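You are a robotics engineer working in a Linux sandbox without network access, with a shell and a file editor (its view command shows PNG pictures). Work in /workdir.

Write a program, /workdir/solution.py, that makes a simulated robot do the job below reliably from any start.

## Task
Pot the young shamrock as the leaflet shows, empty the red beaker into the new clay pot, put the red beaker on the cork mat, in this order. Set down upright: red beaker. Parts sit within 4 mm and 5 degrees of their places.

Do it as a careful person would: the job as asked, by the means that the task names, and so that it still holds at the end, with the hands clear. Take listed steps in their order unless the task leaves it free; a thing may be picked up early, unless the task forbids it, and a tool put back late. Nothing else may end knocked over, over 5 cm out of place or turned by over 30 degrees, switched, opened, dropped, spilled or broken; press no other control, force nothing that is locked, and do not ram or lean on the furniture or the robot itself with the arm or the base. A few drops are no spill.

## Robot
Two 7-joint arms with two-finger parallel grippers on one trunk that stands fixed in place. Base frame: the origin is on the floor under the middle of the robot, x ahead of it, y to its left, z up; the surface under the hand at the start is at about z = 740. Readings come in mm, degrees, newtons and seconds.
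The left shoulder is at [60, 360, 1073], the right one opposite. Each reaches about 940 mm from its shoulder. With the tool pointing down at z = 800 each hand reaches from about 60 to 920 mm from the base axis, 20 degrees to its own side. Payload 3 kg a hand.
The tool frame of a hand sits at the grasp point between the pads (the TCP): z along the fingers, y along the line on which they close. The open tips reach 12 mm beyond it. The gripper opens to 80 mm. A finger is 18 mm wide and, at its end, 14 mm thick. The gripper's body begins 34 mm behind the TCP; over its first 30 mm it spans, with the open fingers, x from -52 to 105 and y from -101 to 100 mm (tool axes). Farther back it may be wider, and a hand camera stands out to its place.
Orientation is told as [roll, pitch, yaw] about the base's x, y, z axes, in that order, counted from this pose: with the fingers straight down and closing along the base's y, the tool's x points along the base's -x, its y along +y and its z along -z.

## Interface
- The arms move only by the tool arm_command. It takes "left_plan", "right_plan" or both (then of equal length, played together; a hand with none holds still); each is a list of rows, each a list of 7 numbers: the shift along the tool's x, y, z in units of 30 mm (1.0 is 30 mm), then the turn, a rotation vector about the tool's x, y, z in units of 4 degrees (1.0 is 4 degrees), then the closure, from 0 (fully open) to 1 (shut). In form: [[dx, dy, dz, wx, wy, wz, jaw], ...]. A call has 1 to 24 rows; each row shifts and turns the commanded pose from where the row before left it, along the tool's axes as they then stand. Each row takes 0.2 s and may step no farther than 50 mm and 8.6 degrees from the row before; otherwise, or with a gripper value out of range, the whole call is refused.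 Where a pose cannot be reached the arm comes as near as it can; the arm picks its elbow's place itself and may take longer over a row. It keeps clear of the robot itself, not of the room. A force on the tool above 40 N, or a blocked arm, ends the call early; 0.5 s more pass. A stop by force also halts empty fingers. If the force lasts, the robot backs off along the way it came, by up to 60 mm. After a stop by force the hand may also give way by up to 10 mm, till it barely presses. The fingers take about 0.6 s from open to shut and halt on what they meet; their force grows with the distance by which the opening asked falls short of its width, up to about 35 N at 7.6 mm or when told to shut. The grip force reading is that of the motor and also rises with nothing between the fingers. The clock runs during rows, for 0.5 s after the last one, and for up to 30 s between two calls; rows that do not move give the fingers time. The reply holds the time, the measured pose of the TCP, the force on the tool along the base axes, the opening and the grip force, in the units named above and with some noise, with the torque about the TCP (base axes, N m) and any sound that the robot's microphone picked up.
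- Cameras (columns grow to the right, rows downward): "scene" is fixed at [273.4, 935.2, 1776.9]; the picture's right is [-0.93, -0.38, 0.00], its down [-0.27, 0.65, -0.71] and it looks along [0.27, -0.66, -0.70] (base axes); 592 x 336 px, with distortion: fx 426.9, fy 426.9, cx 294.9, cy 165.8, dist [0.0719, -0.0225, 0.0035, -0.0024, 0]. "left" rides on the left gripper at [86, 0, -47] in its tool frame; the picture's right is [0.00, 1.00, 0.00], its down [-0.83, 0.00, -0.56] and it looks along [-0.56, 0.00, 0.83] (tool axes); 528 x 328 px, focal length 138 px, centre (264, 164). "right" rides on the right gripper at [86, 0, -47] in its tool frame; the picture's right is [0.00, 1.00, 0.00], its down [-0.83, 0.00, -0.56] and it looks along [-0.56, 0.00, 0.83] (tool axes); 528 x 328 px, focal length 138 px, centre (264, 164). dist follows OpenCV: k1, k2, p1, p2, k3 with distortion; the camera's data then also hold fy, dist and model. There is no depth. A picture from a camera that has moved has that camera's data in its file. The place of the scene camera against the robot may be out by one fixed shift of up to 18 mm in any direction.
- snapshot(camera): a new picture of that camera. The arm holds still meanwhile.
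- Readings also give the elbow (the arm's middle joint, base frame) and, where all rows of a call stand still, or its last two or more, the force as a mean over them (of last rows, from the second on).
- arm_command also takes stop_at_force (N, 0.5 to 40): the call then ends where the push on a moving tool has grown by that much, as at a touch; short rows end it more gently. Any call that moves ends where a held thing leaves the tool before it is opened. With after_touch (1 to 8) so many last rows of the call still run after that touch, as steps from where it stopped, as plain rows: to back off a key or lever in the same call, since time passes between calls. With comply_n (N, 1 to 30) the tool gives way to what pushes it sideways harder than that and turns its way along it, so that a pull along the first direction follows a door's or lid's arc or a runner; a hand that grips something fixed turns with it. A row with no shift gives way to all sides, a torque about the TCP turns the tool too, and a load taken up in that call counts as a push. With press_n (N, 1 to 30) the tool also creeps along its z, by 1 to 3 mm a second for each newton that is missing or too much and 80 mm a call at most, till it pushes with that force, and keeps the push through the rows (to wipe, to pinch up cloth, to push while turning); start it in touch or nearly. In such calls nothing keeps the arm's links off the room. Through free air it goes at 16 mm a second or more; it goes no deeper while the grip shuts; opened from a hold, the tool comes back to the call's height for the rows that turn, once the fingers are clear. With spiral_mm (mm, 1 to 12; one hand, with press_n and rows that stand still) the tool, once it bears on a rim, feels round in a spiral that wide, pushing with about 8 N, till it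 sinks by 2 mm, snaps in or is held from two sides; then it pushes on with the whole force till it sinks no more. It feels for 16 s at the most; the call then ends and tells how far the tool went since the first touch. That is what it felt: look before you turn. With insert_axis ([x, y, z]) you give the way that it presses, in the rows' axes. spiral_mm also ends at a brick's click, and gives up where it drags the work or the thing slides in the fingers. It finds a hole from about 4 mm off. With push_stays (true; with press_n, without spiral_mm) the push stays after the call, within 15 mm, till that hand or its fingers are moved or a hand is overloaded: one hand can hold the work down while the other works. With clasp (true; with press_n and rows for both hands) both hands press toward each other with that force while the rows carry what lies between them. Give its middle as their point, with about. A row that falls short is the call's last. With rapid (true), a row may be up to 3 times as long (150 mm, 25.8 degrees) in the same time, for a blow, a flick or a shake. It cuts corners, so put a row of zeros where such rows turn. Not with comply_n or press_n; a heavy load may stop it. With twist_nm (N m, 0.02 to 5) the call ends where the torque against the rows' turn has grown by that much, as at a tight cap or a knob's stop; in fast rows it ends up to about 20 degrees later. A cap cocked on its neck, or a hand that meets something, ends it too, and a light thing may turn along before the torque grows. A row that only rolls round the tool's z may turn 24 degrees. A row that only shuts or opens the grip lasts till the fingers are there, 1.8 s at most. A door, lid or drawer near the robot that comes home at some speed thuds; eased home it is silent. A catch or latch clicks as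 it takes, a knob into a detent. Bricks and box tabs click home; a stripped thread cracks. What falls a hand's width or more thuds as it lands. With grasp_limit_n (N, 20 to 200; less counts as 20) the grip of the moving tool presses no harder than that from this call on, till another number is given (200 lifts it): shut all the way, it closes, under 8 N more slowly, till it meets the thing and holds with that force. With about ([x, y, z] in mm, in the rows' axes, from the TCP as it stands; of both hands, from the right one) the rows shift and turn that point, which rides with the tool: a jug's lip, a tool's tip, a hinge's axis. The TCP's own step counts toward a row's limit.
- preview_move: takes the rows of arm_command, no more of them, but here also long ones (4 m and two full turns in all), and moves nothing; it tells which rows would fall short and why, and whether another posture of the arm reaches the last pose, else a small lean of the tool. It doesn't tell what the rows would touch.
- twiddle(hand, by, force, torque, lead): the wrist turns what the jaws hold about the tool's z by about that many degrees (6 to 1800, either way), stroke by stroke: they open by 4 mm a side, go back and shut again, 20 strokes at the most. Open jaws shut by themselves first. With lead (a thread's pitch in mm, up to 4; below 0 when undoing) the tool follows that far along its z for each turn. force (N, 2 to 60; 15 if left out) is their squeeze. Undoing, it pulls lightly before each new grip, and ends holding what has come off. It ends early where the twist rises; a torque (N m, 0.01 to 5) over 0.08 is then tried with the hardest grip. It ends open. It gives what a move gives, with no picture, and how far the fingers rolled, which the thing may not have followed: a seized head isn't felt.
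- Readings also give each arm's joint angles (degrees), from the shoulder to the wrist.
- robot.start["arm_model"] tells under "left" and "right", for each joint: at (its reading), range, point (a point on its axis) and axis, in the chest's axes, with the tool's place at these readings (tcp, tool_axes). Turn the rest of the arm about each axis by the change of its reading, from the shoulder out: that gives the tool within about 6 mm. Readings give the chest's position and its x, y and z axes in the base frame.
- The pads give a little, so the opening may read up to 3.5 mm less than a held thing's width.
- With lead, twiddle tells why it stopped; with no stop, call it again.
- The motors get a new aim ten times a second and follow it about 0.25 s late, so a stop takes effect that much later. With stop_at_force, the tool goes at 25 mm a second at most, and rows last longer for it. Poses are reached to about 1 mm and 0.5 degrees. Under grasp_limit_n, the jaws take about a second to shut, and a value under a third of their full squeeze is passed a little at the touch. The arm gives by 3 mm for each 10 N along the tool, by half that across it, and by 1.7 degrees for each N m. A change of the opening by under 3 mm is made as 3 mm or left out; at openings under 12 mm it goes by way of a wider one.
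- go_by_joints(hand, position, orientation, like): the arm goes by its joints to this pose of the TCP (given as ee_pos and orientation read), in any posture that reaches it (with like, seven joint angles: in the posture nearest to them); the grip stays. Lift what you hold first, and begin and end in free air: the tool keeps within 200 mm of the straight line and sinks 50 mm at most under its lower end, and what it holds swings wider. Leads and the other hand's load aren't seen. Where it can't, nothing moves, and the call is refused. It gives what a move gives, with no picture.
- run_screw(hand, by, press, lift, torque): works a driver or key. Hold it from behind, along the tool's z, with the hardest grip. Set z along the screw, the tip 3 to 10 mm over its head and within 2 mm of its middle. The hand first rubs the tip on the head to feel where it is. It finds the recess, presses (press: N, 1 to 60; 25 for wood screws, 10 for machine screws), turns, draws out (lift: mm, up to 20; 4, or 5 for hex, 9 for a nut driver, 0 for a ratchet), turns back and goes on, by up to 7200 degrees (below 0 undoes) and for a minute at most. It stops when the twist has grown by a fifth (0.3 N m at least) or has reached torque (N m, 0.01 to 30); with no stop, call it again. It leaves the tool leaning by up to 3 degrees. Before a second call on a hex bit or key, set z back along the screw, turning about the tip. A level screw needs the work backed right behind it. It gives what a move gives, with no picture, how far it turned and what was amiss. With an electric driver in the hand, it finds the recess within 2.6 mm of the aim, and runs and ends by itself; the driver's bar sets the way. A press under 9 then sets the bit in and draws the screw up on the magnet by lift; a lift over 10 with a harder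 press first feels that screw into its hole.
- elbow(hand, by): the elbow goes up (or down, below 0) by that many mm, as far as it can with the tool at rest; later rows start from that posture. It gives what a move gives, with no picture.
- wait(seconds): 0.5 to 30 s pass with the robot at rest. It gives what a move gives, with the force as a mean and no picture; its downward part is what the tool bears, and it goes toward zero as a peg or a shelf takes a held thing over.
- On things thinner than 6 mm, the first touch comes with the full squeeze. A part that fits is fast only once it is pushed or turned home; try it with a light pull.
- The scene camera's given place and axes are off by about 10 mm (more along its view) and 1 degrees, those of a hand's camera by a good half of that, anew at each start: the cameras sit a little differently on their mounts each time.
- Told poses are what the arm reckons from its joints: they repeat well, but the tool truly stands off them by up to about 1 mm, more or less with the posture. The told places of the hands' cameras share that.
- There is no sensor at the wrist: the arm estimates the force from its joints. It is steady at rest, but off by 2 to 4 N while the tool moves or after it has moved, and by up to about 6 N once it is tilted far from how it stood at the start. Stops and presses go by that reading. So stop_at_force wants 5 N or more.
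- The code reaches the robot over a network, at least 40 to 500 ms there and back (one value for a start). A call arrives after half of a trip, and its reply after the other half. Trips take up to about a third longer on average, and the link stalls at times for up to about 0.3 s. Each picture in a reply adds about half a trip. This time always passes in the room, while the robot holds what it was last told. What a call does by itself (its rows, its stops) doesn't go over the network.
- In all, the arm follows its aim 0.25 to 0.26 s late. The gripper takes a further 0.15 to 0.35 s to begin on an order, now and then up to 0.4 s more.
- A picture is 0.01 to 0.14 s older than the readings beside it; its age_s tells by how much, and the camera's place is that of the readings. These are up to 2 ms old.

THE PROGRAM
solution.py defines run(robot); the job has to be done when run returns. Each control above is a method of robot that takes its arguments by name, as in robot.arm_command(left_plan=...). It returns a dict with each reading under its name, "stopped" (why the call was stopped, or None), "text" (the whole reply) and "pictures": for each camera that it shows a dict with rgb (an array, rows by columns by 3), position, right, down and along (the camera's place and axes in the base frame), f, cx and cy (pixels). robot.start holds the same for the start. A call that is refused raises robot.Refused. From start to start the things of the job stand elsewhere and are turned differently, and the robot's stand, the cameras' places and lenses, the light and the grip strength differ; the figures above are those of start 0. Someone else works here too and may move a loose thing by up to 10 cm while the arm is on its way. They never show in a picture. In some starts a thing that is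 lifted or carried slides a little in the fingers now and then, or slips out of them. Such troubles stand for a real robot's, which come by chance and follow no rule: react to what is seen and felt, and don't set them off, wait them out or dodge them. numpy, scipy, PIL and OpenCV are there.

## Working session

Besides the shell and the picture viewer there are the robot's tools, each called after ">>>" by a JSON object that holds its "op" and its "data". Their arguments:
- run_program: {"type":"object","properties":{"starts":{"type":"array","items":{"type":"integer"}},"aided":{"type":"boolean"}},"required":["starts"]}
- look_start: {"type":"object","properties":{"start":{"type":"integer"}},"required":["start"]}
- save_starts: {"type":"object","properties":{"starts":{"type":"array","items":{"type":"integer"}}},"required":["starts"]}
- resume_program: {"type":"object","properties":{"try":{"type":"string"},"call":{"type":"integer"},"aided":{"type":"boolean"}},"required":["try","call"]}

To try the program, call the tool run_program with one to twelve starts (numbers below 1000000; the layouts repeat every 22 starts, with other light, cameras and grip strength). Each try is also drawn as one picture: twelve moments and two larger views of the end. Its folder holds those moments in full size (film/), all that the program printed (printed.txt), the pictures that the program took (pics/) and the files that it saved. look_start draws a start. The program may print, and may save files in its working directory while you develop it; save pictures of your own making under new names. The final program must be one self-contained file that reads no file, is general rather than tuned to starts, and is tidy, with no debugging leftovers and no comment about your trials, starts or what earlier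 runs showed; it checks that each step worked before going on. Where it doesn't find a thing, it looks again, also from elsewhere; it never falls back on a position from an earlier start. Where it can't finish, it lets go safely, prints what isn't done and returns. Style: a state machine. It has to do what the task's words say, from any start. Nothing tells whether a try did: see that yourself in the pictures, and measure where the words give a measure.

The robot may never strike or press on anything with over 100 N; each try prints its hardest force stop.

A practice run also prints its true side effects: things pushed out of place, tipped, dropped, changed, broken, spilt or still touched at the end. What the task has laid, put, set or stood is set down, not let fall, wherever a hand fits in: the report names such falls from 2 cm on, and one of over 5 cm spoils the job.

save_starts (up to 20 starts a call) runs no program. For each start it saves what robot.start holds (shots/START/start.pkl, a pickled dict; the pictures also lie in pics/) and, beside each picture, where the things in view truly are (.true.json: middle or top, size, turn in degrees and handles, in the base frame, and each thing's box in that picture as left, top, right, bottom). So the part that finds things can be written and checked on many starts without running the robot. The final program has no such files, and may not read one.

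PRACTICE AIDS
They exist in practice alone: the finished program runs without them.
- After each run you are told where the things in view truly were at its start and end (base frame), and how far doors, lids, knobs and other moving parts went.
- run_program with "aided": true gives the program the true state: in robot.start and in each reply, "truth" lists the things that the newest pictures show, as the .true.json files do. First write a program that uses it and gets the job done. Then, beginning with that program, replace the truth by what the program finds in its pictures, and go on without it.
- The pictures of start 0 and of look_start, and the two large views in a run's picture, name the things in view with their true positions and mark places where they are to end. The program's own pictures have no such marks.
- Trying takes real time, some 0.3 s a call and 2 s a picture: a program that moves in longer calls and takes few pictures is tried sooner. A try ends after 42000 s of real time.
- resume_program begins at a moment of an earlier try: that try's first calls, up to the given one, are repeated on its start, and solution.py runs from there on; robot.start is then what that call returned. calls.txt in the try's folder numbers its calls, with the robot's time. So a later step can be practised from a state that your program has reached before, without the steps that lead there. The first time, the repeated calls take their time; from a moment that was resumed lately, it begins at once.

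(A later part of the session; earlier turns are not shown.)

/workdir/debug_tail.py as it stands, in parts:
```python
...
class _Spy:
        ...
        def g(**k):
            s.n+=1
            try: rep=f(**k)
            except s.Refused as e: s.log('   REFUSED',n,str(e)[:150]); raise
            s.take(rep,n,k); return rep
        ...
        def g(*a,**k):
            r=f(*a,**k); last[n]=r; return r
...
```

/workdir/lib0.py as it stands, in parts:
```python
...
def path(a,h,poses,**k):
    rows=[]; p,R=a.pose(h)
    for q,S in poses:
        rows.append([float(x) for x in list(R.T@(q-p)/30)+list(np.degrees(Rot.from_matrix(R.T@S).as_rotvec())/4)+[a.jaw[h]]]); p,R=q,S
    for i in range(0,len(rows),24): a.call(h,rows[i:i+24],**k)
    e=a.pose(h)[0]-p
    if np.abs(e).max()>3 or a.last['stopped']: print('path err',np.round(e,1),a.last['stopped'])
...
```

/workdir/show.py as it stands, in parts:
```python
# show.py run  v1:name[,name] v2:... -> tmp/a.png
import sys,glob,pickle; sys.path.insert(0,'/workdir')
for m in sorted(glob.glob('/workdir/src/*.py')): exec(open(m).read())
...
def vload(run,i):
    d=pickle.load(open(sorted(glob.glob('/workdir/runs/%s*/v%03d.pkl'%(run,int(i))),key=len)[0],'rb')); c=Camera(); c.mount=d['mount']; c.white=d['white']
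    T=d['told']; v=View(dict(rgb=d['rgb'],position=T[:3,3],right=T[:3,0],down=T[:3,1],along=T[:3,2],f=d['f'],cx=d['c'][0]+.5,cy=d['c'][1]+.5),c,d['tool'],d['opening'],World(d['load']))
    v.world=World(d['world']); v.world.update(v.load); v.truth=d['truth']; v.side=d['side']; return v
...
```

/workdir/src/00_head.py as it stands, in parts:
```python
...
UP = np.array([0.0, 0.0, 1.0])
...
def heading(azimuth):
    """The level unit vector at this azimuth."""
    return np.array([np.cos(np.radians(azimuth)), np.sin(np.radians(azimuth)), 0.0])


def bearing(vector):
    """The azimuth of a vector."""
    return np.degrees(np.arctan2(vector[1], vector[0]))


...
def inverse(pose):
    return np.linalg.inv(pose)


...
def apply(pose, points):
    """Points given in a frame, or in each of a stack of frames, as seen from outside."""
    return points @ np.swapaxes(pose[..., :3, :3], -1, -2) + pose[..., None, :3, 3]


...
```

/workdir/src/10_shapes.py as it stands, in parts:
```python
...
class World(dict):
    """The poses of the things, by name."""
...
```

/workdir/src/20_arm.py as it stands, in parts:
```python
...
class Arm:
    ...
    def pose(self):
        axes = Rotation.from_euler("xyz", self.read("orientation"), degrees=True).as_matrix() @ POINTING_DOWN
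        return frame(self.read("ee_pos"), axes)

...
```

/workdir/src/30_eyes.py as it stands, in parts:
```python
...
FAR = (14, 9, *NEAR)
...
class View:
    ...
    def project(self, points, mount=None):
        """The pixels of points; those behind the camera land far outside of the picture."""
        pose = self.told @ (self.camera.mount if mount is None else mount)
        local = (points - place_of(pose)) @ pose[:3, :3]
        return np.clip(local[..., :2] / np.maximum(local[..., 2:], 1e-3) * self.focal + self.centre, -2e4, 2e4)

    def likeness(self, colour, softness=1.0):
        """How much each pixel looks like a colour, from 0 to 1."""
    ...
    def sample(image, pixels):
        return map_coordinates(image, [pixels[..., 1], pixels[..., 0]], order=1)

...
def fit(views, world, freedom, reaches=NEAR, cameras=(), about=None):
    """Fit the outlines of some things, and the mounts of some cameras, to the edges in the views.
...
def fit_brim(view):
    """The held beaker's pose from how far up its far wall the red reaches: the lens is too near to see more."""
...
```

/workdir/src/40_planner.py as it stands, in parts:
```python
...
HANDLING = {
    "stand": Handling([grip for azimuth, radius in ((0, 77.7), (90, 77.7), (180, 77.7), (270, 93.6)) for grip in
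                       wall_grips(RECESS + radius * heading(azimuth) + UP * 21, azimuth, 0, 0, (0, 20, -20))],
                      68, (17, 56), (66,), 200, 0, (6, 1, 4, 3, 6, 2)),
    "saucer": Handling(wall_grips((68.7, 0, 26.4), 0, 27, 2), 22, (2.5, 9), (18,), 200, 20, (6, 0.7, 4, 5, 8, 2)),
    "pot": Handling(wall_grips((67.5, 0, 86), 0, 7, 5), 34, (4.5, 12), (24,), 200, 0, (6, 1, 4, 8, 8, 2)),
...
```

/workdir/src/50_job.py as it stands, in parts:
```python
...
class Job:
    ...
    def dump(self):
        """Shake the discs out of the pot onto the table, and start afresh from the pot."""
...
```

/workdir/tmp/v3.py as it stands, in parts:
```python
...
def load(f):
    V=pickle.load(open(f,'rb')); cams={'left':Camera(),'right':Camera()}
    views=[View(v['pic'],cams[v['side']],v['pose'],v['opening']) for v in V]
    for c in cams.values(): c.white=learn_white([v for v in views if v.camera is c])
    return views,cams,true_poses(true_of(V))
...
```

```bash
cd /workdir && cat > /tmp/bk1.py <<'E'
import sys,re,time; sys.path.insert(0,'/workdir')
from show import *
D=pickle.load(open('/workdir/tmp/bk.pkl','rb'))
NOM=inverse(HANDLING['beaker'].grips[0].tool)
sel=[o for i,o in enumerate(D) if o[0][4:] in ('start1013','start337') or i%9==0]
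for r,i,c,tt,tb in sel:
    v=vload(r,i); B=v.tool@NOM; v.load=World({'beaker':B})
    f=fit([v],v.load,{'beaker':(0,0,3,0,6,0)},FAR,about=v.tool)['beaker']; H=inverse(v.tool)@f.pose
    piv=np.degrees(np.arctan2(H[2,2],H[0,2]))-np.degrees(np.arctan2(NOM[2,2],NOM[0,2]))
    v.load=World({'beaker':f.pose}); g=fit_brim(v); cc=apply(inverse(v.tool)@g.pose,UP[None]*70)[0]
    print(r[4:].replace('start',''),i,'t%.0f'%tb,'true x%.0f z%.1f p%s'%(c[0],c[2],tt if tb<1 else '-'),'| s%.2f/%d piv %.1f x%.0f z%.1f'%(f.support,f.count,piv,cc[0],cc[2]))
E
python3 /tmp/bk1.py | paste - - | cut -c1-150
```

```text
327 53 t0 true x13 z1.6 p0 | s0.61/157 piv 0.5 x12 z2.2	327 92 t0 true x12 z2.7 p0 | s0.61/111 piv -1.4 x12 z0.5
327 101 t0 true x19 z3.4 p4 | s0.75/101 piv 4.2 x19 z3.8	327 119 t125 true x12 z-0.1 p- | s0.70/102 piv -2.8 x12 z0.7
330 100 t0 true x12 z2.3 p0 | s0.91/140 piv -0.5 x12 z2.3	330 109 t120 true x12 z1.8 p- | s0.92/138 piv -0.5 x12 z2.2
331 76 t100 true x12 z0.9 p- | s0.93/141 piv -0.7 x12 z2.2	331 85 t120 true x11 z1.0 p- | s0.84/145 piv -0.7 x12 z2.5
332 59 t115 true x12 z0.5 p- | s0.66/145 piv -2.2 x12 z3.0	332 68 t125 true x12 z0.9 p- | s0.61/117 piv -2.5 x12 z0.3
333 73 t0 true x13 z1.4 p2 | s0.58/161 piv 1.2 x12 z3.2	333 82 t0 true x12 z0.9 p2 | s0.69/160 piv 2.6 x12 z2.6
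334 72 t0 true x13 z1.8 p0 | s0.87/156 piv -0.1 x12 z2.6	334 90 t122 true x13 z2.0 p- | s0.57/154 piv 0.2 x12 z2.3
335 79 t115 true x13 z1.4 p- | s0.44/147 piv -4.4 x12 z4.5	335 88 t125 true x14 z0.6 p- | s0.42/137 piv -0.2 x12 z1.6
336 84 t0 true x13 z1.7 p0 | s0.81/83 piv -1.1 x12 z0.1	336 93 t0 true x12 z1.6 p1 | s0.80/83 piv -1.1 x12 z0.3
337 69 t0 true x13 z1.7 p0 | s0.60/15 piv -1.4 x12 z0.5	337 70 t0 true x13 z1.8 p0 | s0.87/15 piv -1.4 x12 z0.5
337 71 t100 true x11 z2.4 p- | s0.51/35 piv 1.6 x12 z1.7	337 72 t115 true x11 z3.0 p- | s0.55/33 piv 1.5 x12 z1.7
337 73 t117 true x15 z3.1 p- | s0.98/47 piv 3.7 x14 z2.8	337 74 t0 true x16 z3.5 p4 | s0.86/49 piv 3.9 x14 z2.6
337 75 t1 true x15 z3.3 p3 | s0.94/48 piv 3.9 x14 z2.7	337 76 t100 true x14 z2.5 p- | s1.00/48 piv 3.8 x14 z2.8
337 77 t115 true x15 z3.2 p- | s1.00/48 piv 3.8 x14 z2.8	337 78 t118 true x21 z2.9 p- | s0.98/51 piv 4.0 x18 z2.9
337 79 t120 true x22 z3.1 p- | s1.00/50 piv 4.0 x18 z2.9	337 80 t122 true x21 z3.3 p- | s1.00/51 piv 4.0 x18 z2.9
337 81 t125 true x21 z3.3 p- | s1.00/51 piv 4.0 x18 z3.0	337 82 t128 true x21 z3.5 p- | s1.00/51 piv 4.0 x18 z2.9
337 83 t0 true x22 z3.2 p4 | s0.92/51 piv 4.2 x18 z2.9	337 84 t0 true x22 z2.9 p4 | s0.86/51 piv 3.9 x18 z3.0
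337 94 t0 true x14 z2.7 p0 | s0.59/17 piv -1.3 x12 z0.5	337 95 t0 true x13 z2.1 p0 | s0.59/17 piv -1.3 x12 z0.5
338 81 t100 true x14 z4.0 p- | s0.08/60 piv -6.1 x12 z-0.5	338 99 t0 true x13 z2.5 p0 | s0.46/65 piv -5.7 x12 z-0.4
339 83 t100 true x12 z1.1 p- | s0.74/111 piv -1.5 x12 z1.1	340 108 t0 true x12 z1.5 p0 | s1.00/61 piv 0.6 x12 z1.3
340 132 t100 true x13 z2.2 p- | s0.43/169 piv 0.7 x12 z4.2	340 150 t0 true x13 z2.3 p1 | s0.27/163 piv -6.2 x12 z6.1
341 96 t0 true x12 z2.1 p1 | s0.69/142 piv -0.8 x12 z2.8	341 105 t120 true x13 z0.1 p- | s0.58/125 piv -0.1 x12 z1.0
342 77 t100 true x12 z1.4 p- | s0.60/139 piv -2.7 x12 z3.5	342 86 t122 true x13 z0.6 p- | s0.41/119 piv -0.3 x12 z0.7
343 67 t118 true x12 z0.2 p- | s0.86/149 piv -0.5 x12 z2.2	343 76 t128 true x12 z0.6 p- | s0.93/146 piv -0.1 x12 z2.0
344 74 t118 true x12 z0.9 p- | s0.73/111 piv 0.9 x12 z0.4	344 92 t123 true x13 z3.0 p- | s0.50/165 piv 2.2 x12 z3.3
346 78 t0 true x13 z2.3 p1 | s0.56/107 piv -3.3 x12 z0.5	346 87 t117 true x12 z1.9 p- | s0.34/151 piv 2.2 x12 z1.4
347 59 t0 true x12 z0.3 p0 | s0.49/69 piv -2.8 x12 z0.3	347 83 t100 true x13 z1.9 p- | s0.63/100 piv -0.2 x12 z0.7
347 101 t0 true x13 z1.0 p0 | s0.84/124 piv -0.3 x12 z1.1	348 80 t0 true x13 z1.5 p1 | s0.68/100 piv -4.7 x12 z1.7
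348 89 t0 true x13 z1.4 p0 | s0.68/99 piv -4.3 x12 z1.3	349 106 t115 true x12 z2.2 p- | s0.54/152 piv -2.8 x12 z4.2
349 115 t125 true x13 z2.1 p- | s0.55/144 piv -0.3 x12 z2.2	350 125 t0 true x12 z1.4 p0 | s0.37/143 piv -3.0 x12 z2.8
350 143 t115 true x15 z1.5 p- | s0.05/65 piv -5.1 x12 z-0.3	350 161 t0 true x12 z0.4 p0 | s0.39/143 piv -1.9 x12 z2.5
351 83 t115 true x12 z1.8 p- | s0.91/143 piv 0.2 x12 z1.3	362 129 t0 true x12 z1.5 p0 | s0.52/122 piv -4.2 x12 z-0.1
1004 84 t0 true x12 z1.6 p0 | s0.84/135 piv 0.0 x12 z1.0	1004 121 t115 true x14 z2.5 p- | s0.47/137 piv -0.7 x12 z1.2
1004 139 t0 true x12 z2.9 p0 | s0.84/146 piv -1.4 x12 z3.1	1005 83 t115 true x13 z2.5 p- | s0.93/152 piv 1.3 x12 z1.8
1013 79 t0 true x12 z0.7 p2 | s0.83/141 piv 2.1 x12 z1.1	1013 80 t0 true x12 z1.8 p2 | s0.69/144 piv 2.7 x12 z1.2
1013 81 t100 true x11 z2.1 p- | s0.70/140 piv 3.4 x12 z0.4	1013 82 t115 true x12 z2.1 p- | s0.43/156 piv 0.2 x12 z3.3
1013 83 t117 true x12 z2.3 p- | s0.82/146 piv 2.9 x12 z1.3	1013 84 t0 true x17 z3.2 p4 | s0.08/166 piv -1.2 x12 z5.7
1013 85 t0 true x17 z3.5 p4 | s0.51/177 piv 4.0 x16 z2.7	1013 86 t100 true x16 z2.8 p- | s0.54/177 piv 4.1 x15 z2.7
1013 87 t115 true x16 z3.4 p- | s0.55/178 piv 4.0 x15 z2.8	1013 88 t118 true x17 z3.8 p- | s0.59/177 piv 4.1 x16 z2.7
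1013 89 t120 true x22 z2.6 p- | s0.59/181 piv 4.1 x20 z3.2	1013 90 t123 true x21 z3.2 p- | s0.52/178 piv 4.3 x21 z3.0
1013 91 t125 true x23 z3.4 p- | s0.60/183 piv 4.0 x20 z3.3	1013 92 t127 true x22 z3.3 p- | s0.52/182 piv 4.1 x20 z3.2
1013 93 t0 true x22 z3.6 p4 | s0.51/180 piv 4.2 x21 z3.1	1013 94 t0 true x27 z4.0 p4 | s0.36/194 piv 1.3 x21 z5.6
1013 104 t0 true x13 z1.8 p0 | s0.64/127 piv -3.2 x12 z4.4	1013 105 t0 true x13 z0.7 p0 | s0.68/103 piv -3.8 x12 z2.0
1014 87 t0 true x12 z1.4 p0 | s0.46/145 piv 0.4 x12 z1.5	1014 96 t120 true x12 z1.2 p- | s0.64/143 piv -2.1 x12 z3.4
```

```bash
cd /workdir; ls /tmp/x_*.py
```

```text
/tmp/x_a.py
/tmp/x_b.py
/tmp/x_d.py
/tmp/x_drop.py
/tmp/x_l.py
/tmp/x_n.py
/tmp/x_p.py
/tmp/x_plant.py
/tmp/x_plant0.py
/tmp/x_pour.py
/tmp/x_q.py
/tmp/x_r.py
/tmp/x_rel.py
/tmp/x_rel2.py
/tmp/x_rel3.py
/tmp/x_s.py
/tmp/x_slip.py
/tmp/x_t.py
/tmp/x_watch.py
```

```bash
cd /workdir && cat > /tmp/bk2.py <<'E'
import sys,re,time; sys.path.insert(0,'/workdir')
from show import *
D=pickle.load(open('/workdir/tmp/bk.pkl','rb'))
NOM=inverse(HANDLING['beaker'].grips[0].tool)
def raw(view,pose):
    heights=np.arange(115.0,165.0,0.25); away = bearing(view.tool[:3, 2] @ pose[:3, :3])
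    wall = np.array([28.5 * heading(away + aside) for aside in range(-50, 51, 5)])[:, None] + heights[:, None] * UP
    red = view.sample(view.likeness("beaker"), view.project(apply(pose, wall)))
    return np.percentile(heights[np.cumsum(red - 0.5, axis=1).argmax(axis=1)], 75),np.mean(red[:, :20] > 0.5)
R={}
for r,i,c,tt,tb in D:
    v=vload(r,i); h,s=raw(v,v.tool@NOM); R.setdefault(r,[]).append((i,h-139.7,c[0]-12,s,v.opening,tt if tb<1 else -1,tb))
pickle.dump(R,open('/workdir/tmp/bk2.pkl','wb'))
for r,L in R.items():
    L=np.array(L); ok=L[:,3]>.55
    if L[:,2].max()>3.5: print(r[4:],' '.join('%.1f/%.0f%s'%(h,t,'?'*int(s<.55)) for i,h,t,s,*_ in L))
    else: print(r[4:],'first %.1f'%L[0,1],'range %.1f..%.1f'%(L[ok,1].min(),L[ok,1].max()),'up %.1f..%.1f'%(L[ok&(L[:,6]<5),1].min(),L[ok&(L[:,6]<5),1].max()),'true %.1f'%L[:,2].mean(),'n',len(L),ok.sum(),'piv',L[:,5].max())
E
python3 /tmp/bk2.py
```

```text
start327 2.3/1 2.3/0 1.8/0 1.8/-0 0.3/-1 0.8/-0 0.6/-0 0.1/0? 0.1/-1 0.8/-0 -0.4/0 1.6/2 1.3/3 1.6/3 1.1/3? 1.3/3 1.3/3 1.1/3 5.6/7 9.1/10 1.6/1 1.3/0 0.8/-0 0.8/0 1.1/-0 0.8/0 0.8/1 0.8/0 0.8/-0 1.1/1 1.1/0 0.8/1 0.6/0 1.3/0 1.6/1
start330 first 0.8 range 0.1..0.8 up 0.3..0.8 true 0.2 n 17 17 piv 0.0
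start331 first 0.8 range -0.2..0.8 up 0.1..0.8 true -0.7 n 17 17 piv 0.0
start332 first 0.3 range 0.1..1.3 up 0.3..1.3 true 0.1 n 16 16 piv 0.0
start333 first 0.8 range -0.4..1.3 up 0.1..1.3 true 1.2 n 18 14 piv 2.0
start334 0.6/0 0.3/0 0.1/-0 -0.4/-1 0.1/-1 0.3/1 5.8/4 5.8/4 1.1/0 1.1/1 1.1/0 0.8/0 0.8/1 0.8/0 1.1/1 0.8/1 0.8/1 0.8/0 1.1/1 1.1/0
start335 first 1.3 range 0.8..2.1 up 1.1..1.3 true 0.9 n 16 15 piv 0.0
start336 first 0.1 range -0.2..0.3 up 0.1..0.3 true -0.4 n 16 16 piv 1.0
start337 -0.2/1 0.1/1 -1.9/-1 -2.4/-1? 0.1/3? 0.8/4 0.6/3 0.6/2 0.3/3 3.1/9 3.3/10 3.1/9 3.3/9 3.1/9 3.3/10 3.6/10 1.8/2 1.8/1
start338 0.8/-0 -0.9/-2 -1.4/-2 -1.7/-2 -2.4/-1 -1.2/-1 3.1/2 2.8/2 3.1/2 2.8/3 3.1/2 2.8/2 2.8/2 2.8/1 5.6/4 5.3/5 1.8/1 1.8/2
start339 first 0.8 range -5.9..0.8 up 0.6..0.8 true -0.1 n 16 15 piv 1.0
start340 first 0.3 range -1.9..2.6 up 0.3..2.6 true 0.7 n 22 22 piv 3.0
start340 first 0.8 range 0.8..1.1 up 0.8..1.1 true 0.2 n 2 2 piv 0.0
start340 first 0.1 range 0.1..0.1 up 0.1..0.1 true -0.2 n 2 2 piv 0.0
start341 first 0.3 range -8.4..0.6 up 0.3..0.6 true 0.2 n 16 16 piv 1.0
start342 first 0.8 range 0.6..1.1 up 0.6..0.8 true 0.3 n 17 16 piv 0.0
start343 first 0.3 range -0.2..0.6 up 0.1..0.3 true -0.5 n 16 16 piv 1.0
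start344 0.8/1 -3.7/-4 0.3/-1 0.3/-0 -0.7/-1 -1.4/-0? -0.7/-0 0.1/-1 -0.2/-0 0.6/-0 0.3/-0 0.1/-0 0.1/0 0.3/1 0.1/1 0.1/1 0.1/1 0.1/1 0.1/1 6.1/7 1.3/1 1.3/1 1.1/1 1.1/1
start346 first 1.1 range 0.1..2.3 up 0.6..2.3 true 0.8 n 18 17 piv 2.0
start347 first 1.3 range -0.9..1.6 up 0.6..1.6 true 0.1 n 20 18 piv 1.0
start348 first 0.3 range 0.3..1.3 up 0.3..1.3 true 1.1 n 18 17 piv 1.0
start349 first 0.8 range 0.6..1.6 up 0.6..1.6 true 0.2 n 22 21 piv 1.0
start350 -9.4/0 -6.4/-1 1.1/-0 1.1/-0 1.1/-0 1.1/-0 1.3/-1 -0.4/-1 -10.9/-0 -0.7/0 0.6/0 3.6/2 3.8/3 4.1/2 3.6/2 4.1/2 3.8/2 4.1/3 4.6/4 4.3/4 1.3/-0 1.3/-0
start351 first 0.1 range -4.7..0.1 up -0.4..0.1 true -0.4 n 17 16 piv 1.0
start362 first 1.6 range 1.3..2.1 up 1.3..2.1 true 0.2 n 6 6 piv 1.0
start367 first 0.8 range 0.8..1.1 up 0.8..1.1 true 0.4 n 2 2 piv 0.0
start1004 1.1/1 1.8/-0 3.6/0 3.6/0 1.6/0 -13.2/-0 2.6/-1 3.8/0 2.8/1 2.6/2 1.1/2 2.8/2 0.6/3 2.1/2 0.8/2 2.6/2 6.3/6 6.3/5 0.8/-0 1.1/-0
start1005 first -0.2 range -0.9..-0.2 up -0.7..-0.2 true -0.1 n 16 14 piv 2.0
start1013 -1.2/0 -1.4/-0 -1.7/-1 -2.2/-0? -2.4/-0 2.6/5 2.6/5 2.6/4 2.1/4 2.1/5 6.1/10 6.6/9 6.8/11 6.8/10 7.3/10 11.8/15 1.3/1 1.3/1
start1014 first 0.8 range -0.2..1.6 up 0.8..1.6 true 0.1 n 16 14 piv 1.0
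```

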